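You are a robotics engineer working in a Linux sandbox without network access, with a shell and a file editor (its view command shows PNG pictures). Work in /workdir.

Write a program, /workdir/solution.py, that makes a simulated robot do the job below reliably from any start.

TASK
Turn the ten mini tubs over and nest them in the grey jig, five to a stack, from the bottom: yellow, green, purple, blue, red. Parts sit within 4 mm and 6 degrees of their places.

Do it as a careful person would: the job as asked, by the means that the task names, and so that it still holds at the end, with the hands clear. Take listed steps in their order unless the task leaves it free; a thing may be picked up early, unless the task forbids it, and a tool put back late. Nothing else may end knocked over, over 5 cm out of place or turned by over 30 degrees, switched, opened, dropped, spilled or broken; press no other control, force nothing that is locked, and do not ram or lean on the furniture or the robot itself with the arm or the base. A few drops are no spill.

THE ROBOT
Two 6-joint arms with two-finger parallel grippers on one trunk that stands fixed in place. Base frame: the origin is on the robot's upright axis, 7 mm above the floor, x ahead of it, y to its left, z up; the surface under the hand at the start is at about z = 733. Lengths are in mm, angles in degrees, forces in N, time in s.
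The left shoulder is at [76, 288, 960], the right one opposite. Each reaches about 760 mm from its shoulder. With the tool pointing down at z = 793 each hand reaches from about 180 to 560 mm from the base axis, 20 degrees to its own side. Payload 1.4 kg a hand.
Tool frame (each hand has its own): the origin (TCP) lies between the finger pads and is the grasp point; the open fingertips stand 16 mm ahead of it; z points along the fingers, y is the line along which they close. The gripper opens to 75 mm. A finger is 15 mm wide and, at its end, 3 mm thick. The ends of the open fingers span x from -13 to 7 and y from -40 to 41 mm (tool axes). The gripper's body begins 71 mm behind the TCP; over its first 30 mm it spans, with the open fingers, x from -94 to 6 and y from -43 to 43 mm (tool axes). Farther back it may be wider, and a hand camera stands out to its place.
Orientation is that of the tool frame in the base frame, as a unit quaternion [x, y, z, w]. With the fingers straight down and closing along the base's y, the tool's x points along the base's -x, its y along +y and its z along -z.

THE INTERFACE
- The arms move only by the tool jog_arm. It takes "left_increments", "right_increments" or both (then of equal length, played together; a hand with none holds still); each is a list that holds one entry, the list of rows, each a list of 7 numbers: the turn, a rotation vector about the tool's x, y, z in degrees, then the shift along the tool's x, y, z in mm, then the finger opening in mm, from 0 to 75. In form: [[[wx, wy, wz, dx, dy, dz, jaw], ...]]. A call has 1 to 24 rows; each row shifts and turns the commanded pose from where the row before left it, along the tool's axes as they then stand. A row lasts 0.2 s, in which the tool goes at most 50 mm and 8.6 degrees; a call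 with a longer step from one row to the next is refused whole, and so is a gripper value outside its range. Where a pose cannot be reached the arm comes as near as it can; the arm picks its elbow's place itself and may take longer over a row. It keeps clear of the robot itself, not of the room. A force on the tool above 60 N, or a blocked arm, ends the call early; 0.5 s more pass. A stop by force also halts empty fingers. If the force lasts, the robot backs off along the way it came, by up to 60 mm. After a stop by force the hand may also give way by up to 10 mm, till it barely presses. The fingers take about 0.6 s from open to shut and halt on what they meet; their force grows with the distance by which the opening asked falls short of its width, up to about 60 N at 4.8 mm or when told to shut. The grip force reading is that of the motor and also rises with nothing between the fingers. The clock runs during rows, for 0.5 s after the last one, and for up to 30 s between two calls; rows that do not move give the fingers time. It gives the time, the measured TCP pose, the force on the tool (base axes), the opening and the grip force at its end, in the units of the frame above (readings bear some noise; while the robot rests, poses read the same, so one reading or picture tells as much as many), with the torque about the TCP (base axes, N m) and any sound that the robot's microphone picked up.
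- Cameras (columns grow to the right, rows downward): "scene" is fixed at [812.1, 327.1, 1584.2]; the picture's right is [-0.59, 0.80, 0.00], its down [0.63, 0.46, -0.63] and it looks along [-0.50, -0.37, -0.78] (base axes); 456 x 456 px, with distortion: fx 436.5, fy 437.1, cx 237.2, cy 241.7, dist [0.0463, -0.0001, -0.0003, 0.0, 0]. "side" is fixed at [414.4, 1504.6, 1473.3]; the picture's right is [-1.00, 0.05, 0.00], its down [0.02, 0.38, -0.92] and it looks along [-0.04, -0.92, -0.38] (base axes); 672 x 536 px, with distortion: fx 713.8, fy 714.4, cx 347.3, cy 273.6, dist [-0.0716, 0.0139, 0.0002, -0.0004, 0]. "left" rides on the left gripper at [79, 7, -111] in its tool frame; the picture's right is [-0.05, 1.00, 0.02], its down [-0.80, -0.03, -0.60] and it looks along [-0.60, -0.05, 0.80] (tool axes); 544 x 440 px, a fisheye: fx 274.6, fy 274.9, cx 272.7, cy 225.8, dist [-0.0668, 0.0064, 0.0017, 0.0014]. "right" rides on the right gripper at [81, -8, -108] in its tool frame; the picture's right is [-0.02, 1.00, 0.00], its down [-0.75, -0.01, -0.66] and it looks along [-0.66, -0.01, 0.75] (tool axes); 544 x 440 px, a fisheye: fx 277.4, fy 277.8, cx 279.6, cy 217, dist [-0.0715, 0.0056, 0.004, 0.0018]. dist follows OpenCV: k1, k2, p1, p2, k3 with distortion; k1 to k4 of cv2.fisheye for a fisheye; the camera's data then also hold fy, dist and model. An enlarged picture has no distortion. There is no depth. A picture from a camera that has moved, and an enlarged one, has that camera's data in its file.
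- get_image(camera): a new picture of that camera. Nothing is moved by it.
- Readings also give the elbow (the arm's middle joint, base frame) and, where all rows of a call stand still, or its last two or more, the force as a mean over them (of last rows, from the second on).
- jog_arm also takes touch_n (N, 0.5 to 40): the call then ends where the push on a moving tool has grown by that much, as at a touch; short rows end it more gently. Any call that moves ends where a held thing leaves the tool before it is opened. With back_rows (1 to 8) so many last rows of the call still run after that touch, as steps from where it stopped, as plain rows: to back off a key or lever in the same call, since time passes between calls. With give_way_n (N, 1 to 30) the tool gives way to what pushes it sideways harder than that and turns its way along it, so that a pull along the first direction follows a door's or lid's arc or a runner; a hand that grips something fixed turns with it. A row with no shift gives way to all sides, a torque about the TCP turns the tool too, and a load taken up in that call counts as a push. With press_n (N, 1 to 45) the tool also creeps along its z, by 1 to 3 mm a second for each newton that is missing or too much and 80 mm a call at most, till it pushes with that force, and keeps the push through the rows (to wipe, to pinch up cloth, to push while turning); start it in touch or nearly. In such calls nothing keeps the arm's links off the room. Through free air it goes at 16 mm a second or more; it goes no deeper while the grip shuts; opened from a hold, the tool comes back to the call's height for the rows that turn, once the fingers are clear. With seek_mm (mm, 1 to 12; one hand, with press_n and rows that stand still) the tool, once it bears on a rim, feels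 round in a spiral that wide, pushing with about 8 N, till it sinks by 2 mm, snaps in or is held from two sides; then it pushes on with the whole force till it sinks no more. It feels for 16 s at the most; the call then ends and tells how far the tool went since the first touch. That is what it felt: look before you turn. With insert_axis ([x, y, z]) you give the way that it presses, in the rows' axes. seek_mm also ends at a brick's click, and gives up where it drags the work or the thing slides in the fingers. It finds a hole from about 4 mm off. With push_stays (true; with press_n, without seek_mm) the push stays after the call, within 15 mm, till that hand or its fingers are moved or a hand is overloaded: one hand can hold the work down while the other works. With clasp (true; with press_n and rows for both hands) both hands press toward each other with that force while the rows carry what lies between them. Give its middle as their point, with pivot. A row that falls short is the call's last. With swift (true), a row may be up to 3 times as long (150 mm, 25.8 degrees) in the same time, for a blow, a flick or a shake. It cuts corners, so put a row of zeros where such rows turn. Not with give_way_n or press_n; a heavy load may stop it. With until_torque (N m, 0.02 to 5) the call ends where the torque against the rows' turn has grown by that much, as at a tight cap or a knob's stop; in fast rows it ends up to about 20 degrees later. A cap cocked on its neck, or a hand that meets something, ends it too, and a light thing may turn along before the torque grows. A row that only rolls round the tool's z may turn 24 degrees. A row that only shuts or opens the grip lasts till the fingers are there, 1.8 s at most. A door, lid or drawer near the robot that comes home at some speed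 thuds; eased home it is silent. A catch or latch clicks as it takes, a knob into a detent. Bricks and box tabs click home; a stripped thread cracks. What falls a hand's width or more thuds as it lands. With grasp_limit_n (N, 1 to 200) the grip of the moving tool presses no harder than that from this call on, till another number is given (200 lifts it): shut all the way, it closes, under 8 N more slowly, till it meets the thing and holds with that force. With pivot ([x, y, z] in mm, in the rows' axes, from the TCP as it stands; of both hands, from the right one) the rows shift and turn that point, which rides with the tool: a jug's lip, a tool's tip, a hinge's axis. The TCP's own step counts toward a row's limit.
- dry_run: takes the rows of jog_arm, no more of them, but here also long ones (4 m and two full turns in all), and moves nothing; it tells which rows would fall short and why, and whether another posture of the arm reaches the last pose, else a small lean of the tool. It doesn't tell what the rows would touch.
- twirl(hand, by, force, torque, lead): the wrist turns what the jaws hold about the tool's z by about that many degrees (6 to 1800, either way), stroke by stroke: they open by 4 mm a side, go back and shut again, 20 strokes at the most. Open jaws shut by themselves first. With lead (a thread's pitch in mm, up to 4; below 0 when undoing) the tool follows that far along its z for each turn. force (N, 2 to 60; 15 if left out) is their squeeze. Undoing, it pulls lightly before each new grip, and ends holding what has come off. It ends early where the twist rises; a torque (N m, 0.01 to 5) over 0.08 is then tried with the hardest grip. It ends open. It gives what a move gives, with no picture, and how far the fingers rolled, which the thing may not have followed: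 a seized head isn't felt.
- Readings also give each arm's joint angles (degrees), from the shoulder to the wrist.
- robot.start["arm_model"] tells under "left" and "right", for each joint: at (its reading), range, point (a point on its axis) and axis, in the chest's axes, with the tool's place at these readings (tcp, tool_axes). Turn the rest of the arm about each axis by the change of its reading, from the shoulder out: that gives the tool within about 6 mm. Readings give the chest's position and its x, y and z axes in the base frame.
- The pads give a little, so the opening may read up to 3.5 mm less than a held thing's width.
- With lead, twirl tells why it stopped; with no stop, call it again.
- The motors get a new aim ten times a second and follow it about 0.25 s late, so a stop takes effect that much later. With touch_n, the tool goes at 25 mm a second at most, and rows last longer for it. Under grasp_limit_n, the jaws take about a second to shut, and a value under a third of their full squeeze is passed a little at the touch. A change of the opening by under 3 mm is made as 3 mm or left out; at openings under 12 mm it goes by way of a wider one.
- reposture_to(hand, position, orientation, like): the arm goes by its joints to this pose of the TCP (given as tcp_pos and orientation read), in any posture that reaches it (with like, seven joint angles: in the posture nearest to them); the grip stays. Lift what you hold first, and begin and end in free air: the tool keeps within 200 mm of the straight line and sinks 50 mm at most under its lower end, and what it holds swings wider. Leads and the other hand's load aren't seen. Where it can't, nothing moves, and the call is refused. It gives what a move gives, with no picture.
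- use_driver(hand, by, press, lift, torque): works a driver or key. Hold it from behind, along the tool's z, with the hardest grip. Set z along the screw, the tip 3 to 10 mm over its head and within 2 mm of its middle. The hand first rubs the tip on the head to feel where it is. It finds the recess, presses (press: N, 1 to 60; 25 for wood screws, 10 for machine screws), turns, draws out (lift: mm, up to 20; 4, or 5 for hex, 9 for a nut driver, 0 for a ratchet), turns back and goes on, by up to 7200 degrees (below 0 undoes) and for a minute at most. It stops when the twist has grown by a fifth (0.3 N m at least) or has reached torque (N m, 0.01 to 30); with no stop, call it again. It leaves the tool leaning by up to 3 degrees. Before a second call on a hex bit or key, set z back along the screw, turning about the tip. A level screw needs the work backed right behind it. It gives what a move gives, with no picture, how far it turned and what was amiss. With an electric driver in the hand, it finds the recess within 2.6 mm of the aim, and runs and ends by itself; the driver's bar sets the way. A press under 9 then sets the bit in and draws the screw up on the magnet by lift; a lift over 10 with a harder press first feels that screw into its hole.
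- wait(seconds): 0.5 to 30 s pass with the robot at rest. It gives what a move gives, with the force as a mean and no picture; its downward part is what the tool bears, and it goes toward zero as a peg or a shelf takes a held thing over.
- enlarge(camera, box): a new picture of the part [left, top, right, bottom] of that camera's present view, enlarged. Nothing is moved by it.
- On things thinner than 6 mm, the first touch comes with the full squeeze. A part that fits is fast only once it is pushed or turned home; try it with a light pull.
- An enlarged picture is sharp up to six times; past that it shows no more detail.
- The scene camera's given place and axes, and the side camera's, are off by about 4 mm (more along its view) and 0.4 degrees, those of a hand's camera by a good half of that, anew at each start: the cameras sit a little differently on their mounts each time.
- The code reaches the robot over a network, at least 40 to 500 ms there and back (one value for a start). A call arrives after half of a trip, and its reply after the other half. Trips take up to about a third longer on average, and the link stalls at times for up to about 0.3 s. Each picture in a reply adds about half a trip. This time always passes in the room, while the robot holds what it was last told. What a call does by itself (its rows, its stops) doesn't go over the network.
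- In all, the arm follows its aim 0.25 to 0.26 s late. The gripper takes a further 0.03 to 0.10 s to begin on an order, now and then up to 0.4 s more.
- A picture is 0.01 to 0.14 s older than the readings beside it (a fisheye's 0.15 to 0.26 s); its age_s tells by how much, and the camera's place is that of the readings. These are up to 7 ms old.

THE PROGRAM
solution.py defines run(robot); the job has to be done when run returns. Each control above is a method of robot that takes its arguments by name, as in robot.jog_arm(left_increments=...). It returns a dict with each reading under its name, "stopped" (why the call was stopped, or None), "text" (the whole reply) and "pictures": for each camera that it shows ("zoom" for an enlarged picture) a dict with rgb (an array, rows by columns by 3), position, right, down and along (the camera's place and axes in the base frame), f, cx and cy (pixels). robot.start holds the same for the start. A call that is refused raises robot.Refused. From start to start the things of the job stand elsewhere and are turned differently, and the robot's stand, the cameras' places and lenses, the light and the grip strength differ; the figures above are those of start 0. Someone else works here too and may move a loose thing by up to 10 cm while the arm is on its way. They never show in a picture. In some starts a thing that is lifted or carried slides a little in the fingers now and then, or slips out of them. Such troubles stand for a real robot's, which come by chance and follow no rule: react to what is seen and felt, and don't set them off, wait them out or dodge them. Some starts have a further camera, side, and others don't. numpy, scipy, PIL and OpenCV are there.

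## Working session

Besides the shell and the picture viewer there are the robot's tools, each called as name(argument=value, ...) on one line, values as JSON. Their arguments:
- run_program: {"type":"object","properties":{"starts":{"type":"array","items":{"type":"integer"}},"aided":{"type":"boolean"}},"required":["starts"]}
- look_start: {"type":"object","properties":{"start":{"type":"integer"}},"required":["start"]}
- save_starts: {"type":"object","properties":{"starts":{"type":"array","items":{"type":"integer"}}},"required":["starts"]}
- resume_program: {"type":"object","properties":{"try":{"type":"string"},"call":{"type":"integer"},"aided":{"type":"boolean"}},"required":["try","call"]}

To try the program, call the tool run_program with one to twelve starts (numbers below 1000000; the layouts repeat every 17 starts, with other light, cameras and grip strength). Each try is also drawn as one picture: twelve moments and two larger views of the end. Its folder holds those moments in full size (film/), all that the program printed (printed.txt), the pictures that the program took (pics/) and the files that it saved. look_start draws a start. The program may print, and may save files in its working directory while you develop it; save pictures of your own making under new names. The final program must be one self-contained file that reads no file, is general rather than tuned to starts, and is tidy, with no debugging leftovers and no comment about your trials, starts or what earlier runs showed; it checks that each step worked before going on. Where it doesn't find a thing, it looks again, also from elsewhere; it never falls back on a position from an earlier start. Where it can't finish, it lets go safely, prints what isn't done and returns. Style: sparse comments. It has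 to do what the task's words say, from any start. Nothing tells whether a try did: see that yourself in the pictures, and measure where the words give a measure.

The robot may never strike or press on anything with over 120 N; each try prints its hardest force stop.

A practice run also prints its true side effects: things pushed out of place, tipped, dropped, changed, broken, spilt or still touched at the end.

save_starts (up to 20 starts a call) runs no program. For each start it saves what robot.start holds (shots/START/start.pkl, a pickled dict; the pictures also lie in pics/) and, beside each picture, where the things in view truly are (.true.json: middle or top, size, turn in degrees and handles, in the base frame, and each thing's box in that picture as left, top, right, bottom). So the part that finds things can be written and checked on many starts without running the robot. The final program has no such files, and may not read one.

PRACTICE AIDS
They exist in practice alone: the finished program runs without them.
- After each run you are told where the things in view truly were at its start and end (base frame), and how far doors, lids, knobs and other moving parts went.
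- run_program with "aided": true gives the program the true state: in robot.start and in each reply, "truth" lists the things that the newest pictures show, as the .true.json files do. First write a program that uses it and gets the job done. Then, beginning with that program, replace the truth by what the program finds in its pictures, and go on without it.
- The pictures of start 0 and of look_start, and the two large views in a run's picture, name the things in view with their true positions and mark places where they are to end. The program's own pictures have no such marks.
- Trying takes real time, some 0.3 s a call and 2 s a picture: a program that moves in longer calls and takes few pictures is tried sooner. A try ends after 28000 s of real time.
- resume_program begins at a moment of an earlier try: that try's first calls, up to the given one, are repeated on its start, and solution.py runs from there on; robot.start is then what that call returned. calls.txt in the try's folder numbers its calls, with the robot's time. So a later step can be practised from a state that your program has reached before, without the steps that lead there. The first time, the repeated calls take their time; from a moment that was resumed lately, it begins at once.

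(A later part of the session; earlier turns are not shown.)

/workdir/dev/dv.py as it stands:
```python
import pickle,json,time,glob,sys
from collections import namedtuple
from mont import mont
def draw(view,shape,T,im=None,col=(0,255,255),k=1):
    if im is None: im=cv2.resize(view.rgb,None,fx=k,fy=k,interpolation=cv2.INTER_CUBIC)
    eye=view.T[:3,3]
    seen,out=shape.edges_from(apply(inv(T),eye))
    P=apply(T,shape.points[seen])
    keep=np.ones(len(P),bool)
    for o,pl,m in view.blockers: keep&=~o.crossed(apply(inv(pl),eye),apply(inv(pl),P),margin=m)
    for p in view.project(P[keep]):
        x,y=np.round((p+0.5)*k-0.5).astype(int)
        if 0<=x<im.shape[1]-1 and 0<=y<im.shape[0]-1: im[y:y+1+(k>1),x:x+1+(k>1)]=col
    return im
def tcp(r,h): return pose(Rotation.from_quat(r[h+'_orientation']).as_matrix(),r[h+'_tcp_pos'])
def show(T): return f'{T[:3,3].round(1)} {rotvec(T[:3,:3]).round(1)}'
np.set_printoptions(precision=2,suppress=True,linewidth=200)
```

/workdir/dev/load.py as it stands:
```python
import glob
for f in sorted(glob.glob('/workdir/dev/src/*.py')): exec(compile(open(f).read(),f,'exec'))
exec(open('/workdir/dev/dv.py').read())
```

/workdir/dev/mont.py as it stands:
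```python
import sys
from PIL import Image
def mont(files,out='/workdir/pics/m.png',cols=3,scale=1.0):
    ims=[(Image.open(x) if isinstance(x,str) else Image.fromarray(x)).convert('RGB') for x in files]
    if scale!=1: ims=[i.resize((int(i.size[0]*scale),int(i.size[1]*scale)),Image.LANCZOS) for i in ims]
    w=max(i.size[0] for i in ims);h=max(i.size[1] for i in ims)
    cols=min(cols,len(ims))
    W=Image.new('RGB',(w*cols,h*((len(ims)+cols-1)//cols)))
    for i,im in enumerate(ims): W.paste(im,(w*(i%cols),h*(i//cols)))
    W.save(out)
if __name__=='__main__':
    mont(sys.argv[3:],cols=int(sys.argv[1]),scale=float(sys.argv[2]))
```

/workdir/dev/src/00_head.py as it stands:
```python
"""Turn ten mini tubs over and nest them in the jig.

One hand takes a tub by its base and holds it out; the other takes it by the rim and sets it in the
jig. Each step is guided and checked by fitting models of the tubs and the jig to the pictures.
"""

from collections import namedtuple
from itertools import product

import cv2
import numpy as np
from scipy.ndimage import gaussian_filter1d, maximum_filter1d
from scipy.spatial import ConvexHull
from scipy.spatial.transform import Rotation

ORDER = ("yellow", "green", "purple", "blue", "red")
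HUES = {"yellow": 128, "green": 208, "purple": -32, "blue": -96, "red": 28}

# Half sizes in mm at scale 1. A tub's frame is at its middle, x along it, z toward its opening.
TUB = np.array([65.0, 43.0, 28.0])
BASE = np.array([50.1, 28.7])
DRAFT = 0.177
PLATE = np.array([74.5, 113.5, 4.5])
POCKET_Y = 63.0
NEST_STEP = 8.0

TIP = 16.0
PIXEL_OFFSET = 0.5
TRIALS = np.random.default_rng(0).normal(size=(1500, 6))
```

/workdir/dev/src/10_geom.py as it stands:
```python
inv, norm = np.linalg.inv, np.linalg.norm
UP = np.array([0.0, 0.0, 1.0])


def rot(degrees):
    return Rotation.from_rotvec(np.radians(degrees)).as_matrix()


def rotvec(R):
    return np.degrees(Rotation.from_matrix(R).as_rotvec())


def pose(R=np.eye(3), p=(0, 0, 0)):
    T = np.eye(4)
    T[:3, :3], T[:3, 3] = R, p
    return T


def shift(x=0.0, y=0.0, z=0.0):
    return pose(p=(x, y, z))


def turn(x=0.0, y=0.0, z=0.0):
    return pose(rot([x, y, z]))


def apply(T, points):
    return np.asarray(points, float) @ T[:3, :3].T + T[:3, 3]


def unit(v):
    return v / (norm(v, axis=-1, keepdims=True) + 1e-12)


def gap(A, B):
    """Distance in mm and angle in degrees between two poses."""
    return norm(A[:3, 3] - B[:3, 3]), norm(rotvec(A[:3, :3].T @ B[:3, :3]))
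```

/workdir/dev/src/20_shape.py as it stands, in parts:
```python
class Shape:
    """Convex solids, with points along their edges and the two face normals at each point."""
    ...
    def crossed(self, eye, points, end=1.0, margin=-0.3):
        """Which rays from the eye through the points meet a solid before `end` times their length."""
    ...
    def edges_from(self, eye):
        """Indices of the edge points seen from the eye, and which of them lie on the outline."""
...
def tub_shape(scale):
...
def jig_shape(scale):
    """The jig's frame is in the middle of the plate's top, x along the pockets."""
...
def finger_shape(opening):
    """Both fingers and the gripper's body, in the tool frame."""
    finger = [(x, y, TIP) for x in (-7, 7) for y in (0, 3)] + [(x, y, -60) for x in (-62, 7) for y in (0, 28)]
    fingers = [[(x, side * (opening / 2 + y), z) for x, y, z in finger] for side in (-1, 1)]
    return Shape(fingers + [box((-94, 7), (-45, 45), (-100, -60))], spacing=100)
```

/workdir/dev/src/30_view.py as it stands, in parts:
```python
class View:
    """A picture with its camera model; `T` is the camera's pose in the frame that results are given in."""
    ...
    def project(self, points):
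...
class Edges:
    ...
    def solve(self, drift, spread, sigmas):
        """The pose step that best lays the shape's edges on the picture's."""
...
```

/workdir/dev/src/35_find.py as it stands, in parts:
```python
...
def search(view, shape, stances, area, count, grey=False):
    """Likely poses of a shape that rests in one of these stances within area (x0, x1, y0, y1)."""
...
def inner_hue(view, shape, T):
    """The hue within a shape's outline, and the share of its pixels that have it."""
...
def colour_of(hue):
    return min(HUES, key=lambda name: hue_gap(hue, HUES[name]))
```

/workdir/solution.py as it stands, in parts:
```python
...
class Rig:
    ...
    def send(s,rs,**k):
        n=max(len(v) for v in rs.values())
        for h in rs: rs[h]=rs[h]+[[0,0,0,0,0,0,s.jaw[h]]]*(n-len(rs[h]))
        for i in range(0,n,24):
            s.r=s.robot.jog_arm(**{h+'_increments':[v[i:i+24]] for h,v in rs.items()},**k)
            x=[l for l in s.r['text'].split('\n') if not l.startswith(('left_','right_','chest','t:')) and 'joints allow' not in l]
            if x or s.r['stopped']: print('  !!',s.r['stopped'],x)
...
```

```bash
cd /workdir/dev; python3 - <<'EOF'
p='src/10_geom.py';s=open(p).read()
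s=s.replace("return Rotation.from_rotvec(np.radians(degrees)).as_matrix()","return cv2.Rodrigues(np.radians(np.asarray(degrees, float)))[0]")
s+='''

def blend(A, B, share):
    return pose(A[:3, :3] @ rot(share * rotvec(A[:3, :3].T @ B[:3, :3])), A[:3, 3] + share * (B[:3, 3] - A[:3, 3]))
'''
open(p,'w').write(s)
p='src/00_head.py';s=open(p).read()
s=s.replace("TIP = 16.0\n","""TIP = 16.0
OPEN = 75.0
JOINTS = [0, 1, 3, 4, 5, 6]
TRAIL = np.array([0.35, 1.3, 1.0, 1.05, 1.0, 0.75])  # degrees by which friction keeps each joint behind its aim
TABLE_Z = 735.0
""")
open(p,'w').write(s)
EOF
cat > src/40_arm.py <<'EOF'


class Trouble(Exception):
    """A step did not work."""


class Arm:
    def __init__(self, name, start):
        self.name, self.side = name, 1 if name == "left" else -1
        model = start["arm_model"][name]
        self.zero, self.limits, self.points, axes = (np.array(model[k])[JOINTS] for k in ("at", "range", "point", "axis"))
        self.axes = unit(axes)
        self.chest = pose(np.array(start["chest axes"]).T, start["chest position"])
        self.end = pose(Rotation.from_matrix(np.array(model["tool_axes"]).T).as_matrix(), model["tcp"])
        self.read(start)
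        self.mount = inv(self.tool) @ View(start["pictures"][name]).T
        self.aim, self.heading, self.jaw = self.q, np.zeros(6), OPEN
        self.load = None

    def read(self, reply):
        self.q = np.array(reply[self.name + "_joint angles"])[JOINTS]
        self.tool = pose(Rotation.from_quat(reply[self.name + "_orientation"]).as_matrix(), reply[self.name + "_tcp_pos"])
        self.opening = reply[self.name + "_opening"]

    def frames(self, q):
        T, points, axes = self.chest, [], []
        for angle, point, axis in zip(q - self.zero, self.points, self.axes):
            points.append(apply(T, point))
            axes.append(T[:3, :3] @ axis)
            R = rot(axis * angle)
            T = T @ pose(R, point - R @ point)
        return T @ self.end, np.array(points), np.array(axes)

    def forward(self, q):
        return self.frames(q)[0]

    def inverse(self, goal, q=None):
        """Joint angles for a tool pose, or None where there are none within the joints' ranges."""
        if q is None:
            x, y, _ = goal[:3, 3] - 130 * goal[:3, 2] - apply(self.chest, self.points[0])
            q = np.array([-self.side * np.degrees(np.arctan2(y, x)), 25, 100, 20, 70, 0])
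        for _ in range(30):
            T, points, axes = self.frames(q)
            error = np.r_[goal[:3, 3] - T[:3, 3], 200 * np.radians(rotvec(goal[:3, :3] @ T[:3, :3].T))]
            if norm(error) < 0.05:
                return q if self.slack(q) > 0 else None
            J = np.r_[np.cross(axes, T[:3, 3] - points).T, 200 * axes.T]
            step = np.degrees(np.linalg.solve(J.T @ J + 25 * np.eye(6), J.T @ error))
            q = np.clip(q + step * min(1, 30 / np.abs(step).max()), *self.limits.T)
        return None

    def slack(self, q):
        return np.minimum(q - self.limits[:, 0], self.limits[:, 1] - q).min() - 2.5

    def ease(self, *goals):
        """Degrees left to the nearest joint end at these poses; negative if one is out of reach."""
        least, q = np.inf, None
        for goal in goals:
            q = self.inverse(goal, q)
            if q is None:
                return -1.0
            least = min(least, self.slack(q))
        return least

    def line(self, goal, q=None):
        """Joint path along a straight line of the tool."""
        path = [self.q if q is None else q]
        here = self.forward(path[0])
        distance, angle = gap(here, goal)
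        for share in np.linspace(0, 1, int(max(distance / 10, angle / 3)) + 2)[1:]:
            path.append(self.inverse(blend(here, goal, share), path[-1]))
            if path[-1] is None:
                raise Trouble(f"the {self.name} hand cannot reach along its way")
        return path

    def swing(self, goal, q=None):
        """Joint path on which all joints turn evenly."""
        end = self.inverse(goal)
        if end is None:
            raise Trouble(f"the {self.name} hand cannot reach its goal")
        return list(np.linspace(self.q if q is None else q, end, 16))

    def rows(self, path, speed):
        """Rows for a joint path; each joint is aimed ahead of it by as much as it trails."""
        path = np.array(path)
        poses = [self.forward(q) for q in path]
        costs = [max(d / speed, a / 7, 1e-6) for d, a in map(gap, poses, poses[1:])]
        marks = np.r_[0, np.cumsum(costs)]
        count = int(marks[-1]) + (3 if marks[-1] > 1 else 1)
        pace = np.minimum(np.minimum(np.arange(1, count + 1), np.arange(count, 0, -1)), 3)
        lead, last, rows = self.aim - self.q, self.q, []
        for mark in np.cumsum(pace) / pace.sum() * marks[-1]:
            q = np.array([np.interp(mark, marks, angles) for angles in path.T])
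            heading = np.clip(self.heading + (q - last) / 0.08, -1, 1)
            lead = lead + 0.85 * TRAIL * (heading - self.heading)
            lead += (TRAIL * heading - lead) * np.minimum(np.abs(q - last) / 30, 1)
            aim = np.clip(q + lead, self.limits[:, 0] + 0.5, self.limits[:, 1] - 0.5)
            rows += steps(self.forward(self.aim), self.forward(aim), self.jaw)
            self.aim, self.heading, last = aim, heading, q
        return rows


def steps(A, B, jaw):
    distance, angle = gap(A, B)
    count = int(max(distance / 49, angle / 8.4)) + 1
    moves = [inv(blend(A, B, k / count)) @ blend(A, B, (k + 1) / count) for k in range(count)]
    return [np.r_[rotvec(T[:3, :3]), T[:3, 3], jaw].tolist() for T in moves]


class Rig:
    """Both arms and the cameras."""

    def __init__(self, robot):
        self.robot = robot
        self.arms = [Arm(name, robot.start) for name in ("left", "right")]

    def other(self, arm):
        return self.arms[arm is self.arms[0]]

    def jog(self, rows, **options):
        reply = self.robot.jog_arm(**{arm.name + "_increments": [part] for arm, part in rows.items()}, **options)
        for arm in self.arms:
            arm.read(reply)
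        if reply["stopped"] or "out of reach" in reply["text"]:
            for arm in rows:
                arm.aim, arm.heading = arm.q, np.zeros(6)
            raise Trouble(f"a move ended early: {reply['stopped'] or 'out of reach'}")

    def follow(self, paths, speed=36.0, rest=3):
        rows = {arm: arm.rows(path, speed) for arm, path in paths.items()}
        count = max(map(len, rows.values())) + rest
        for arm, part in rows.items():
            part += [[0.0] * 6 + [arm.jaw]] * (count - len(part))
        for first in range(0, count, 24):
            self.jog({arm: part[first : first + 24] for arm, part in rows.items()})

    def go(self, arm, goal, speed=14.0, within=None):
        """Go straight to a pose, and make up for what is left beyond `within` mm."""
        for _ in range(3):
            self.follow({arm: arm.line(goal)}, speed)
            distance, angle = gap(arm.tool, goal)
            if within is None or max(distance, angle) < within:
                return

    def grip(self, arm, opening, force=None):
        arm.jaw = float(opening)
        self.jog({arm: [[0.0] * 6 + [arm.jaw]] * 3}, **({"grasp_limit_n": force} if force else {}))

    def look(self, camera):
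        return View(self.robot.get_image(camera=camera)["pictures"][camera])
EOF
cat > src/50_job.py <<'EOF'


DOWN = turn(y=180)
SHELF = Shape([box((-80, 165), (-428, 428), (800, 862))], spacing=500)


class Tub:
    def __init__(self, T, hue, score):
        self.T, self.hue, self.score, self.colour = T, hue, score, colour_of(hue)
        self.in_hand = None


class Job(Rig):
    def __init__(self, robot):
        super().__init__(robot)
        self.table, self.jig, self.loose = TABLE_Z, None, []
        self.stacks = {1: [], -1: []}
        self.set_scale(1.0)

    def set_scale(self, scale):
        self.scale, self.half = scale, TUB * scale
        self.tub_shape, self.jig_shape = tub_shape(scale), jig_shape(scale)

    def seat(self, pocket, level):
        """A nested tub's pose in the jig's frame."""
        return shift(0, pocket * POCKET_Y * self.scale, self.half[2] + level * NEST_STEP * self.scale)

    def hand_view(self, arm):
        view = self.look(arm.name)
        arm.tool = view.T @ inv(arm.mount)
        view.blockers = [(finger_shape(arm.opening), arm.tool, 2.0), (SHELF, np.eye(4), 0.0)]
        return view

    def survey(self):
        views = [View(self.robot.start["pictures"]["scene"])]
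        self.follow({arm: arm.swing(self.park(arm)) for arm in self.arms})
        views.append(self.look("scene"))
        area = (150, 800, -650, 650)
        v = views[1]
        stances = lambda: [shift(z=self.table + self.half[2]) @ turn(z=a) @ turn(x=180) for a in range(0, 180, 10)]
        eye, scales = v.T[:3, 3], []
        for T in search(v, self.tub_shape, stances(), area, 5):
            hue, _ = inner_hue(v, self.tub_shape, T)
            F = max((fit(v, self.tub_shape, pose(T[:3, :3], eye + (T[:3, 3] - eye) * k), [8, 8, 8, .5, .5, 4], hue, 1) for k in (0.94, 0.97, 1, 1.03, 1.06)), key=lambda F: F.score)
            scales.append((eye[2] - T[2, 3]) / (eye[2] - F.T[2, 3]))
        self.set_scale(np.median(scales))
        found, jigs = [], []
        for v in views:
            for T in search(v, self.tub_shape, stances(), area, 16):
                hue, _ = inner_hue(v, self.tub_shape, T)
                F = fit(v, self.tub_shape, T, [4, 4, 2, .5, .5, 4], hue, 1)
                if F.edges > 0.5:
                    found.append(Tub(F.T, hue, F.score))
            for T in search(v, self.jig_shape, [shift(z=self.table + 4.5) @ turn(z=a) for a in range(-90, 90, 6)], (250, 700, -300, 300), 2, True):
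                jigs.append(fit(v, self.jig_shape, T, [4, 4, 1, .1, .1, 3], None, 2))
        self.jig = max(jigs, key=lambda F: F.score).T
        for tub in sorted(found, key=lambda t: -t.score):
            if all(gap(tub.T, o.T)[0] > 60 for o in self.loose):
                self.loose.append(tub)
        note("scale", self.scale, "jig", self.jig, *[x for t in self.loose for x in ("\n   ", t.colour, t.T[:3, 3])])

    def park(self, arm):
        return shift(340, 400 * arm.side, 1000) @ turn(y=-25) @ DOWN

    def base_grasp(self, along, pitch):
        """Tool pose in a tub's frame for a grip across its base."""
        return shift(along, 0, 17 - self.half[2]) @ turn(y=-pitch) @ shift(z=-TIP)

    def rim_grasp(self, wall, along, pitch):
        """Tool pose in a tub's frame for a pinch of one long wall."""
        tips = shift(along, wall * (self.half[1] - 6), self.half[2] - RIM_DEPTH)
        return tips @ turn(x=180 - wall * RIM_LEAN) @ turn(y=-pitch) @ shift(z=-TIP)

    def clear(self, arm, tool):
        camera = apply(tool, arm.mount[:3, 3])
        return camera[0] > 200 or camera[2] > 895 or abs(camera[1]) > 460

    def plan_pick(self, tub):
        plans = []
        for arm, flip, (pitch, along) in product(self.arms, (0, 180), ((-10, -10), (0, -10), (10, 0), (20, 0), (30, 15), (38, 25), (46, 30))):
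            place = tub.T @ turn(z=flip)
            grasp = self.base_grasp(along, pitch)
            if self.clear(arm, place @ grasp):
                ease = arm.ease(place @ grasp, shift(z=80) @ place @ grasp)
                if ease > 2:
                    plans.append((min(ease, 25) - 0.4 * abs(pitch - 12) + arm.side * (place[1, 3] - self.jig[1, 3]) / 10 - 10 * place[0, 0], arm, place, grasp))
        if not plans:
            raise Trouble("out of reach")
        return max(plans, key=lambda plan: plan[0])[1:]

    def travel(self, arm, goal):
        """Joint path to a pose by way of the free space near the shoulder, above everything on the table."""
        def drawn_in(T):
            out = T[:2, 3] - apply(arm.chest, arm.points[0])[:2]
            inward = -unit(out) * max(0, norm(out) - 440)
            return shift(*inward, max(0, self.table + 190 - T[2, 3])) @ T
        path = arm.line(drawn_in(arm.tool))
        path += arm.swing(drawn_in(goal), path[-1])
        return path + arm.line(goal, path[-1])

    def pick(self, tub):
        arm, place, grasp = self.plan_pick(tub)
        other = self.other(arm)
        self.follow({other: self.travel(other, self.park(other))}, rest=0)
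        arm.jaw = OPEN
        self.follow({arm: self.travel(arm, shift(z=80) @ place @ grasp)})
        F = fit(self.hand_view(arm), self.tub_shape, place, [12, 12, 8, 4, 4, 5], tub.hue, 8)
        self.go(arm, F.T @ shift(z=-28) @ grasp, within=2)
        F = fit(self.hand_view(arm), self.tub_shape, F.T, [4, 4, 3, 2, 2, 2], tub.hue)
        self.go(arm, F.T @ grasp, 8, within=2)
        self.grip(arm, 0, 15)
        F = fit(self.hand_view(arm), self.tub_shape, F.T, [4, 4, 3, 2, 2, 2], tub.hue)
        tub.in_hand, arm.load = inv(arm.tool) @ F.T, tub
        note("picked", arm.opening, grasp @ tub.in_hand)
        self.follow({arm: arm.line(shift(z=70) @ arm.tool)}, 20, rest=0)
        return arm

    def plan_place(self, arm):
        plans = []
        level = min(map(len, self.stacks.values()))
        for pocket, wall, (pitch, along) in product((1, -1), (1, -1), ((10, 0), (20, 0), (25, 20), (32, 32), (40, 36))):
            if len(self.stacks[pocket]) == level:
                grasp = self.rim_grasp(wall, along, pitch)
                goal = self.jig @ self.seat(pocket, level) @ turn(z=180) @ grasp
                ease = arm.ease(goal, shift(z=90) @ goal)
                if ease > 2:
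                    plans.append((min(ease, 25) - 0.4 * abs(pitch - 18) + 20 * arm.side * pocket - 3 * wall * arm.side, pocket, grasp))
        return max(plans, key=lambda plan: plan[0])[1:]

    def hand_over(self, giver):
        taker, tub = self.other(giver), giver.load
        pocket, grasp = self.plan_place(taker)
        plans = []
        for x, y, z, yaw in product((320, 370), (-30, 30), (980, 1040), (-24, -12, 0, 12, 24)):
            place = shift(x, y, z) @ turn(z=yaw) @ turn(x=-90 * giver.side) @ DOWN
            give = inv(tub.in_hand)
            ease = min(giver.ease(place @ give, place @ shift(z=-50) @ give), taker.ease(place @ grasp, place @ shift(z=70) @ grasp))
            plans.append((ease, place))
        ease, place = max(plans, key=lambda plan: plan[0])
        note("handover", ease, place)
        self.follow({giver: self.travel(giver, place @ inv(tub.in_hand)), taker: taker.swing(shift(40, -130 * giver.side, 0) @ place @ grasp @ turn(y=-10))})
        F = fit(self.hand_view(giver), self.tub_shape, giver.tool @ tub.in_hand, [3, 2, 3, 3, 4, 2], tub.hue)
        note("slid", inv(tub.in_hand) @ inv(giver.tool) @ F.T)
        tub.in_hand = inv(giver.tool) @ F.T
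        taker.jaw = 40.0
        self.go(taker, F.T @ shift(z=70) @ grasp, 25)
        F = fit(self.hand_view(taker), self.tub_shape, F.T, [12, 12, 12, 5, 5, 5], tub.hue, 8)
        self.go(taker, F.T @ shift(z=26) @ grasp, within=2)
        F = fit(self.hand_view(taker), self.tub_shape, F.T, [4, 4, 4, 2, 2, 2], tub.hue)
        self.go(taker, F.T @ grasp, 8, within=1.5)
        F = fit(self.hand_view(taker), self.tub_shape, F.T, [4, 4, 4, 2, 2, 2], tub.hue)
        note("before pinch", grasp @ inv(taker.tool) @ F.T)
        self.grip(taker, 0, 15)
        F = fit(self.hand_view(taker), self.tub_shape, F.T, [4, 4, 4, 4, 2, 2], tub.hue)
        note("pinched", taker.opening, grasp @ inv(taker.tool) @ F.T)
        self.grip(giver, OPEN)
        giver.load, taker.load = None, tub
        path = giver.line(giver.tool @ tub.in_hand @ shift(z=-50) @ inv(tub.in_hand))
        self.follow({giver: path + giver.swing(self.park(giver), path[-1])}, rest=0)
        F = fit(self.hand_view(taker), self.tub_shape, F.T, [4, 4, 4, 6, 3, 3], tub.hue)
        tub.in_hand = inv(taker.tool) @ F.T
        note("taken", taker.opening, grasp @ tub.in_hand)
        return taker, pocket

    def stack_blockers(self, jig):
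        return [(self.tub_shape, jig @ self.seat(pocket, level), 2.0) for pocket, stack in self.stacks.items() for level in range(len(stack))]

    def place(self, arm, pocket):
        tub, level = arm.load, len(self.stacks[pocket])
        seat = self.seat(pocket, level) @ turn(z=180)
        entry = 2 * self.half[2] - NEST_STEP if level else 12
        jig = self.jig
        self.follow({arm: self.travel(arm, jig @ shift(z=entry + 35) @ seat @ inv(tub.in_hand))})
        spread = [12, 12, 8, 4, 4, 4]
        release = RIM_DEPTH + 4 - NEST_STEP if level else 1.5
        for height in (entry + 6, entry + 4, release, None):
            view = self.hand_view(arm)
            F = fit(view, self.tub_shape, arm.tool @ tub.in_hand, [3, 3, 3, 4, 3, 3], tub.hue)
            tub.in_hand = inv(arm.tool) @ F.T
            view.blockers += [(self.tub_shape, F.T, 2.0)] + self.stack_blockers(jig)
            jig = fit(view, self.jig_shape, jig, spread, None, 8).T
            note("over seat", inv(jig @ seat) @ F.T)
            spread = [4, 4, 3, 1.5, 1.5, 1.5]
            if height is not None:
                self.go(arm, jig @ shift(z=height) @ seat @ inv(tub.in_hand), 8, within=1.5 if height > release else None)
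        self.grip(arm, 24)
        arm.load = None
        self.go(arm, shift(z=60) @ arm.tool)
        view = self.hand_view(arm)
        F = fit(view, self.tub_shape, jig @ seat, [5, 5, 6, 4, 4, 3], tub.hue, 8)
        self.stacks[pocket].append(tub)
        view.blockers += self.stack_blockers(jig)
        jig = fit(view, self.jig_shape, jig, spread, None, 8).T
        note("RESULT", level, inv(jig @ seat) @ F.T)


RIM_DEPTH, RIM_LEAN = 15.0, 10.0


def run(robot):
    job = Job(robot)
    job.survey()
    for colour in ORDER[:3]:
        for tub in [t for t in job.loose if t.colour == colour][:2]:
            note("=====", colour)
            job.place(*job.hand_over(job.pick(tub)))
EOF
cat > tail.py <<'EOF'


# ---- development only ----
import pickle as _pk, os as _os, sys as _sys, traceback as _tb
_log = open("log.txt", "w"); _rec = []; _state = {"t": 0}
def _fmt(x):
    if isinstance(x, np.ndarray) and x.shape == (4, 4): return f"{np.round(x[:3,3],1).tolist()}{np.round(rotvec(x[:3,:3]),1).tolist()}".replace(",", "")
    if isinstance(x, np.ndarray): return str(np.round(x, 1).tolist()).replace(",", "")
    if isinstance(x, (float, np.floating)): return f"{x:.3g}" if abs(x) < 1 else f"{x:.4g}"
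    return str(x)
def note(*a):
    print(f"{len(_rec):3d} t{_state['t']:.0f}", *map(_fmt, a), file=_log, flush=True)
class _Spy:
    def __init__(s, robot): s._r = robot; s.start = robot.start; s.Refused = robot.Refused
    def __getattr__(s, name):
        def call(**k):
            r = getattr(s._r, name)(**k); _rec.append((name, k, r)); _state["t"] = r.get("t", _state["t"])
            x = [l for l in r["text"].split("\n") if not l.startswith(("left_", "right_", "chest", "t:", "taken", "every row")) and "joints allow" not in l and "of its own" not in l]
            if x or r["stopped"]: note("!!", name, r["stopped"], str(x)[:400])
            return r
        return call
_fit = fit; _fits = []
def fit(view, shape, start, spread, hue, guesses=4, **k):
    F = _fit(view, shape, start, spread, hue, guesses, **k)
    if guesses > 2:
        fr = _sys._getframe(1)
        kind = "tub" if len(shape.solids) == 2 else "jig"
        note("     fit", fr.f_code.co_name, kind, F.score, F.edges, F.cover, inv(start) @ F.T)
        def px(T):
            eye = view.T[:3, 3]; seen, _ = shape.edges_from(apply(inv(T), eye)); P = apply(T, shape.points[seen]); keep = np.ones(len(P), bool)
            for o, pl, m in view.blockers: keep &= ~o.crossed(apply(inv(pl), eye), apply(inv(pl), P), margin=m)
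            return view.project(P[keep]).astype(np.float32)
        _fits.append(dict(call=getattr(view, "_call", 0), who=fr.f_code.co_name, kind=kind, start=start, spread=spread, hue=hue, T=F.T, score=F[1:], px=px(F.T), px0=px(start)))
    return F
_vinit = View.__init__
def _vi(s, *a, **k): _vinit(s, *a, **k); s._call = len(_rec)
View.__init__ = _vi
_run = run
def run(robot):
    try: _run(_Spy(robot))
    except Exception: print(_tb.format_exc()[-900:]); note(_tb.format_exc())
    finally:
        for _, _, r in _rec:
            for p in r["pictures"].values(): p.pop("rgb", None)
        _pk.dump(dict(start=robot.start, rec=_rec, fits=_fits), open("rec.pkl", "wb"))
EOF
cat > build.sh <<'EOF'
#!/bin/bash
cd /workdir/dev
if [ "$1" = final ]; then cat src/*.py > ../solution.py; else cat src/*.py $2 tail.py > ../solution.py; fi
python3 -m py_compile ../solution.py && wc -l ../solution.py; rm -rf ../__pycache__
EOF
cat > ov.py <<'EOF'
import sys,pickle,glob,numpy as np,cv2
from PIL import Image
from mont import mont
d=glob.glob(f'/workdir/runs/{sys.argv[1]}')[0];R=pickle.load(open(d+'/rec.pkl','rb'));k=float(sys.argv[2]);ims=[]
for c in map(int,sys.argv[3:]):
    im=np.array(Image.open(sorted(glob.glob(f'{d}/pics/{c:03d}_*.png'))[0]).convert('RGB'))
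    if im.shape[0]==440: im=im[:350]
    im=cv2.resize((255*(im/255)**0.75).astype(np.uint8),None,fx=k,fy=k,interpolation=cv2.INTER_CUBIC)
    for f in R['fits']:
        if f['call']==c:
            for x,y in np.round((f['px']+.5)*k-.5).astype(int):
                if 0<=x<im.shape[1] and 0<=y<im.shape[0]: im[y:y+1+(k>1.2),x:x+1+(k>1.2)]=(255,255,255) if f['kind']=='tub' else (0,255,255)
    cv2.putText(im,str(c),(5,20),0,0.6,(255,255,0),2);ims.append(im)
mont(ims,cols=max(1,int(1700/ims[0].shape[1])))
EOF
chmod +x build.sh; ./build.sh
```

```text
798 ../solution.py
```

run_program(starts=[1])

```text
start 1: the program ran to its end; ended at 45 s after 13 calls; force stops 0; side effects: mini yellow1 is still touched; picture: runs/008_start1/film.png
truly, at the start (base frame, mm): 
truly, at the end (base frame, mm): 
Traceback (most recent call last):
  File "solution.py", line 793, in run
    try: _run(_Spy(robot))
         ~~~~^^^^^^^^^^^^^
  File "solution.py", line 753, in run
    job.place(*job.hand_over(job.pick(tub)))
               ~~~~~~~~~~~~~^^^^^^^^^^^^^^^
  File "solution.py", line 688, in hand_over
    self.follow({giver: self.travel(giver, place @ inv(tub.in_hand)), taker: taker.swing(shift(40, -130 * giver.side, 0) @ place @ grasp @ turn(y=-10))})
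                                                                             ~~~~~~~~~~~^^^^^^^^^^^^^^^^^^^^^^^^^^^^^^^^^^^^^^^^^^^^^^^^^^^^^^^^^^^^^^^
  File "solution.py", line 477, in swing
    raise Trouble(f"the {self.name} hand cannot reach its goal")
<run_path>.Trouble: the right hand cannot reach its goal
```

```bash
cd /workdir/dev; cat ../runs/008_start1/log.txt | head -22; python3 - <<'EOF'
p='src/50_job.py';s=open(p).read()
s=s.replace('''self.follow({giver: self.travel(giver, place @ inv(tub.in_hand)), taker: taker.swing(shift(40, -130 * giver.side, 0) @ place @ grasp @ turn(y=-10))})''','''self.follow({giver: self.travel(giver, place @ inv(tub.in_hand))})''')
s=s.replace("self.go(taker, F.T @ shift(z=70) @ grasp, 25)","self.follow({taker: taker.swing(place @ shift(z=70) @ grasp)})")
open(p,'w').write(s)
EOF
./build.sh
```

```text
  2 t3 scale 1.033 jig [557.3 -18.6 740.7][-0.1 0.0 -2.5] 
    purple [426.8 215.9 763.5] 
    blue [402.5 -267.6 764.2] 
    red [421.1 54.8 764.4] 
    green [401.7 -104.7 763.6] 
    yellow [620.9 170.8 766.2] 
    red [433.3 -388.0 764.0] 
    purple [612.0 -205.7 765.2] 
    yellow [642.5 -340.0 764.8] 
    blue [606.4 341.4 762.2] 
    green [446.9 373.3 762.6]
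  2 t3 ===== yellow
  5 t33      fit pick tub 0.626 0.738 1 [-1.2 -1.9 -15.3][-2.4 -0.4 2.1]
  8 t36      fit pick tub 0.582 0.665 1 [-0.9 -1.5 -0.1][-0.0 0.8 0.1]
 12 t43      fit pick tub 0.563 0.667 0.945 [-0.4 -1.8 1.0][-0.2 0.4 -0.4]
 12 t43 picked 64.1 [1.9 -2.8 1.6][0.1 0.7 -0.3]
 13 t44 handover -1 [320.0 -30.0 980.0][-24.2 -114.0 114.0]
 13 t44 Traceback (most recent call last):
  File "solution.py", line 793, in run
    try: _run(_Spy(robot))
         ~~~~^^^^^^^^^^^^^
  File "solution.py", line 753, in run
798 ../solution.py
```

run_program(starts=[1])

```text
start 1: the program ran to its end; ended at 52 s after 16 calls; force stops 0; side effects: mini yellow1 is still touched; picture: runs/009_start1/film.png
truly, at the start (base frame, mm): 
truly, at the end (base frame, mm): 
Traceback (most recent call last):
  File "solution.py", line 793, in run
    try: _run(_Spy(robot))
         ~~~~^^^^^^^^^^^^^
  File "solution.py", line 753, in run
    job.place(*job.hand_over(job.pick(tub)))
               ~~~~~~~~~~~~~^^^^^^^^^^^^^^^
  File "solution.py", line 693, in hand_over
    self.follow({taker: taker.swing(place @ shift(z=70) @ grasp)})
                        ~~~~~~~~~~~^^^^^^^^^^^^^^^^^^^^^^^^^^^^^
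  File "solution.py", line 477, in swing
    raise Trouble(f"the {self.name} hand cannot reach its goal")
<run_path>.Trouble: the right hand cannot reach its goal
```

```bash
cd /workdir/dev; python3 - <<'EOF'
p='src/40_arm.py';s=open(p).read()
a=s.index("class Arm:");b=s.index("    def slack")
s=s[:a]+'''class Arm:
    """One arm: a turning base, three parallel hinges and a wrist whose last two axes meet."""

    def __init__(self, name, start):
        self.name, self.side = name, 1 if name == "left" else -1
        model = start["arm_model"][name]
        at, self.limits, points, axes = (np.array(model[key])[JOINTS] for key in ("at", "range", "point", "axis"))
        T = pose(np.array(start["chest axes"]).T, start["chest position"])
        self.points, self.axes = np.zeros((6, 3)), np.zeros((6, 3))
        for k, axis in enumerate(unit(axes)):
            self.points[k], self.axes[k] = apply(T, points[k]), (T[:3, :3] @ axis).round()
            T = T @ hinge(points[k], axis * (SQUARE[k] - at[k]))
        self.points[:, 1] = self.points[0, 1]
        self.end = pose((T[:3, :3] @ np.array(model["tool_axes"]).T).round(), apply(T, model["tcp"]))
        self.wrist = np.r_[self.points[5, :2], self.points[4, 2]]
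        self.read(start)
        self.mount = inv(self.tool) @ View(start["pictures"][name]).T
        self.aim, self.heading, self.jaw = self.q, np.zeros(6), OPEN
        self.load = None

    def read(self, reply):
        turned = Rotation.from_quat(reply[self.name + "_orientation"]).as_matrix()
        self.locate(pose(turned, reply[self.name + "_tcp_pos"]))
        self.opening = reply[self.name + "_opening"]

    def locate(self, tool):
        self.tool, self.q = tool, self.solve(tool)

    def forward(self, q):
        T = np.eye(4)
        for angle, point, axis in zip(q - SQUARE, self.points, self.axes):
            T = T @ hinge(point, axis * angle)
        return T @ self.end

    def solve(self, tool):
        """Joint angles for a tool pose, whatever the joints' ranges; the arm is straight if it is too far."""
        foot, shoulder, elbow, forearm_end = self.points[:4]
        wrist = apply(tool @ inv(self.end), self.wrist) - foot
        swivel = np.degrees(np.arctan2(wrist[1], wrist[0]))
        back = rot([0, 0, -swivel])
        R = back @ tool[:3, :3] @ self.end[:3, :3].T
        pitch, lean, roll = np.degrees(np.arctan2([R[0, 2], -R[1, 2], R[1, 0]], [R[2, 2], norm(R[1, :2]), R[1, 1]]))
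        target = back @ wrist + foot - shoulder - rot([0, pitch, 0]) @ (self.wrist - forearm_end)
        target, upper, fore = (complex(v[2], v[0]) for v in (target, elbow - shoulder, forearm_end - elbow))
        bend = np.arccos(np.clip((abs(target) ** 2 - abs(upper) ** 2 - abs(fore) ** 2) / abs(2 * upper * fore), -1, 1))
        second = bend - np.angle(fore / upper)
        first, second = np.degrees([np.angle(target / (upper + fore * np.exp(1j * second))), second])
        third = (pitch - first - second + 270) % 360 - 270
        return SQUARE + self.axes.sum(1) * [swivel, first, second, third, lean, roll]

    def inverse(self, tool):
        q = self.solve(tool)
        if self.slack(q) < 0:
            raise Trouble(f"a pose is out of the {self.name} hand's reach")
        return q

'''+s[b:]
a=s.index("    def slack");b=s.index("    def rows")
s=s[:a]+'''    def slack(self, q):
        return min(np.min(q - self.limits[:, 0]), np.min(self.limits[:, 1] - q), (q[2] - 18) / 2) - 2.5

    def ease(self, *poses):
        """Degrees left to the nearest joint end at these poses; negative if one is out of reach."""
        return min(self.slack(self.solve(T)) for T in poses)

    def line(self, goal, start=None):
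        """Joint path along a straight line of the tool."""
        start = self.tool if start is None else start
        distance, angle = gap(start, goal)
        shares = np.linspace(0, 1, int(max(distance / 10, angle / 3)) + 2)
        return [self.solve(start)] + [self.inverse(blend(start, goal, share)) for share in shares[1:]]

    def swing(self, goal, start=None):
        """Joint path on which all joints turn evenly."""
        return list(np.linspace(self.q if start is None else self.solve(start), self.inverse(goal), 16))

'''+s[b:]
open(p,'w').write(s)
p='src/10_geom.py';s=open(p).read()
s=s.replace("def apply(",'''def hinge(point, degrees):
    R = rot(degrees)
    return pose(R, point - R @ point)


def apply(''')
open(p,'w').write(s)
p='src/00_head.py';s=open(p).read()
s=s.replace("TRAIL =","SQUARE = np.array([0.0, 0, 90, 90, 90, 0])  # the posture in which all joint axes lie along the base's\nTRAIL =")
open(p,'w').write(s)
p='src/50_job.py';s=open(p).read()
s=s.replace("apply(arm.chest, arm.points[0])[:2]","arm.points[0, :2]")
s=s.replace('''        path = arm.line(drawn_in(arm.tool))
        path += arm.swing(drawn_in(goal), path[-1])
        return path + arm.line(goal, path[-1])''','''        first, last = drawn_in(arm.tool), drawn_in(goal)
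        return arm.line(first) + arm.swing(last, first) + arm.line(goal, last)''')
s=s.replace('''        path = giver.line(giver.tool @ tub.in_hand @ shift(z=-50) @ inv(tub.in_hand))
        self.follow({giver: path + giver.swing(self.park(giver), path[-1])}, rest=0)''','''        away = giver.tool @ tub.in_hand @ shift(z=-40) @ inv(tub.in_hand)
        self.follow({giver: giver.line(away) + giver.swing(self.park(giver), away)}, rest=0)''')
open(p,'w').write(s)
EOF
cat > t10.py <<'EOF'
exec(open('load.py').read())
class R: start=pickle.load(open('../shots/1/start.pkl','rb'))
j=Job(R);L,Rt=j.arms
rng=np.random.default_rng(0)
for a in j.arms:
    print(a.q,R.start[a.name+'_joint angles'],max(np.abs(a.solve(a.forward(q))-q).max() for q in rng.uniform([-60,0,30,-80,10,-110],[60,60,140,80,170,110],(200,6))))
for pa,pb in ((-10,10),(0,20),(20,20),(38,20),(46,40),(0,40)):
  print('pitch',pa,pb)
  give=j.base_grasp(0,pa);grasp=j.rim_grasp(1,0,pb)
  for z in (940,980,1020,1060,1100):
    o=[]
    for x in (300,350,400,450,500):
        best=max((min(L.ease(p@give,p@shift(z=-40)@give),Rt.ease(p@grasp,p@shift(z=70)@grasp)),y,yaw,tilt) for y,yaw,tilt in product((-30,0,30),range(-30,31,10),(-10,0,10)) for p in [shift(x,y,z)@turn(z=yaw)@turn(x=-90+tilt)@DOWN])
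        o.append('%3.0f(%3d,%3d,%3d)'%best)
    print('  ',z,*o)
print((turn(x=-90)@DOWN@grasp).round(2))
EOF
python3 t10.py
```

```text
[18.56 16.71 88.87 73.7  89.27 18.1 ] [18.5, 16.6, 0.0, 89.0, 73.6, 89.3, 18.1] 1.0871303857129533e-12
[-32.11   6.1  102.5   73.29  90.63 -31.18] [-32.1, 6.2, 0.0, 102.4, 73.4, 90.6, -31.2] 7.034373084024992e-13
pitch -10 10
   940 -45(-30, 20,-10) -39(-30, 10,-10) -33(-30, 10,-10) -27(-30, 10,-10) -19(-30, 10,-10)
   980 -38(-30, 10,-10) -33(-30, 10,-10) -28(-30, 10,-10) -22(-30, 10,-10) -15(-30, 10,-10)
   1020 -28(-30, 10,-10) -25(-30, 10,-10) -21(-30, 10,-10) -17(-30, 10,-10) -12(-30, 10,-10)
   1060 -17(-30, 10,-10) -16(-30, 10,-10) -14(-30, 10,-10) -10(-30, 10,-10) -12(-30, 10,-10)
   1100  -5(-30, 10,-10)  -6(-30, 10,-10)  -6(-30, 10,-10)  -9(-30, 10,-10) -12(-30, 10,-10)
pitch 0 20
   940 -45(-30, 10,-10) -36(-30, 10,-10) -28(-30, 10,-10) -20(-30, 10,-10) -11(-30, 20,-10)
   980 -35(-30, 10,-10) -28(-30, 10,-10) -20(-30, 20,-10) -13(-30, 20,-10)  -6(-30, 20,-10)
   1020 -21(-30, 20,-10) -16(-30, 20,-10) -11(-30, 20,-10)  -5(-30, 20,-10)  -1(-30, 10,-10)
   1060  -2( 30, 30,-10)  -4(-30, 20,-10)  -4(-30, 20,-10)  -0(-30, 10,-10)   2(-30, 10,-10)
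   1100   7( 30, 20,-10)   4(-30, 10,-10)   5(-30, 10,-10)   4(-30, 10,-10)   3( 30, 20,-10)
pitch 20 20
   940 -44(-30,-10,-10) -32(-30,-10,-10) -23(-30,-10,-10) -15(-30,-10,-10)  -7(-30,-10,-10)
   980 -31(-30,-10,-10) -24(-30,-10,-10) -17(-30,-10,-10) -10(-30,  0,-10)  -2(-30,  0,-10)
   1020 -19(-30,  0,-10) -14(-30,  0,-10)  -8(-30,  0,-10)  -2(-30,  0,-10)   4(-30,  0,-10)
   1060   1(-30, 10,-10)   1(  0, 20,-10)   3(-30, 10,-10)   6(-30,  0,-10)   9(  0, 10,-10)
   1100  12(-30,  0,-10)  11( 30, 10,-10)  10( 30, 10,-10)  10( 30, 10,-10)  10( 30, 10,-10)
pitch 38 20
   940 -44(-30,-10,-10) -32(-30,-10,-10) -22(-30,-10,-10) -13(  0,-20,-10)  -4(-30,-20,-10)
   980 -30(-30,-10,-10) -18(-30,-20,-10) -11(-30,-20,-10)  -4(-30,-20,-10)   4(-30,-20,-10)
   1020 -13(-30,-20,-10)  -8(-30,-20,-10)  -3(-30,-20,-10)   3(-30,-20,-10)   8(-30,-10,-10)
   1060   4(-30,  0,-10)   5(-30,  0,-10)   7(-30,-10,-10)  11(-30,-10,-10)  14(-30,  0,-10)
   1100  11(  0,-10,-10)  15(  0,  0,-10)  15(-30,  0,-10)  14(-30,  0,-10)  14(-30,  0,-10)
pitch 46 40
   940 -44( 30, 30,  0) -33( 30, 30,  0) -22( 30, 30,  0) -13( 30, 30,  0)  -5( 30, 20,  0)
   980 -30( 30,-30,-10) -21(-30,-10,-10) -13(-30,-10,-10)  -6(-30,-10,-10)   2(-30,-10,-10)
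   1020 -12(-30,-10,-10)  -7(-30,-10,-10)  -0(-30,-20,-10)   6(-30,-30,-10)  10(-30,-20,-10)
   1060   2(-30, 20,-10)   9(-30,  0,-10)   9(-30,-10,-10)  13(-30,-10,-10)  15(-30,  0,-10)
   1100   9( 30, 10,  0)  15(-30,  0,-10)  18(-30, 10,-10)  19(  0, 20,-10)  19(  0, 20,-10)
pitch 0 40
   940 -39( 30, 30,  0) -30( 30, 30,  0) -21( 30, 30,  0) -12( 30, 30,  0)  -2( 30, 30,  0)
   980 -32( 30, 30,  0) -24( 30, 30,  0) -16( 30, 30,  0)  -8( 30, 30,  0)  -0( 30, 20,  0)
   1020 -21(-30, 20,-10) -16( 30, 30,  0)  -9( 30, 30,  0)  -2( 30, 30,  0)   5( 30, 20,  0)
   1060   1(-30, 30,-10)  -0(-30, 30,-10)   1(-30, 30,-10)   5( 30, 20,  0)   9( 30, 10,  0)
   1100  13(-30, 20,-10)  12( 30, 30,-10)  11(  0, 30,-10)  12(-30, 20,-10)  13( 30, 30,-10)
[[ -0.77   0.     0.64 -10.28]
 [  0.63  -0.17   0.75 -25.07]
 [  0.11   0.98   0.13 -39.13]
 [  0.     0.     0.     1.  ]]
```

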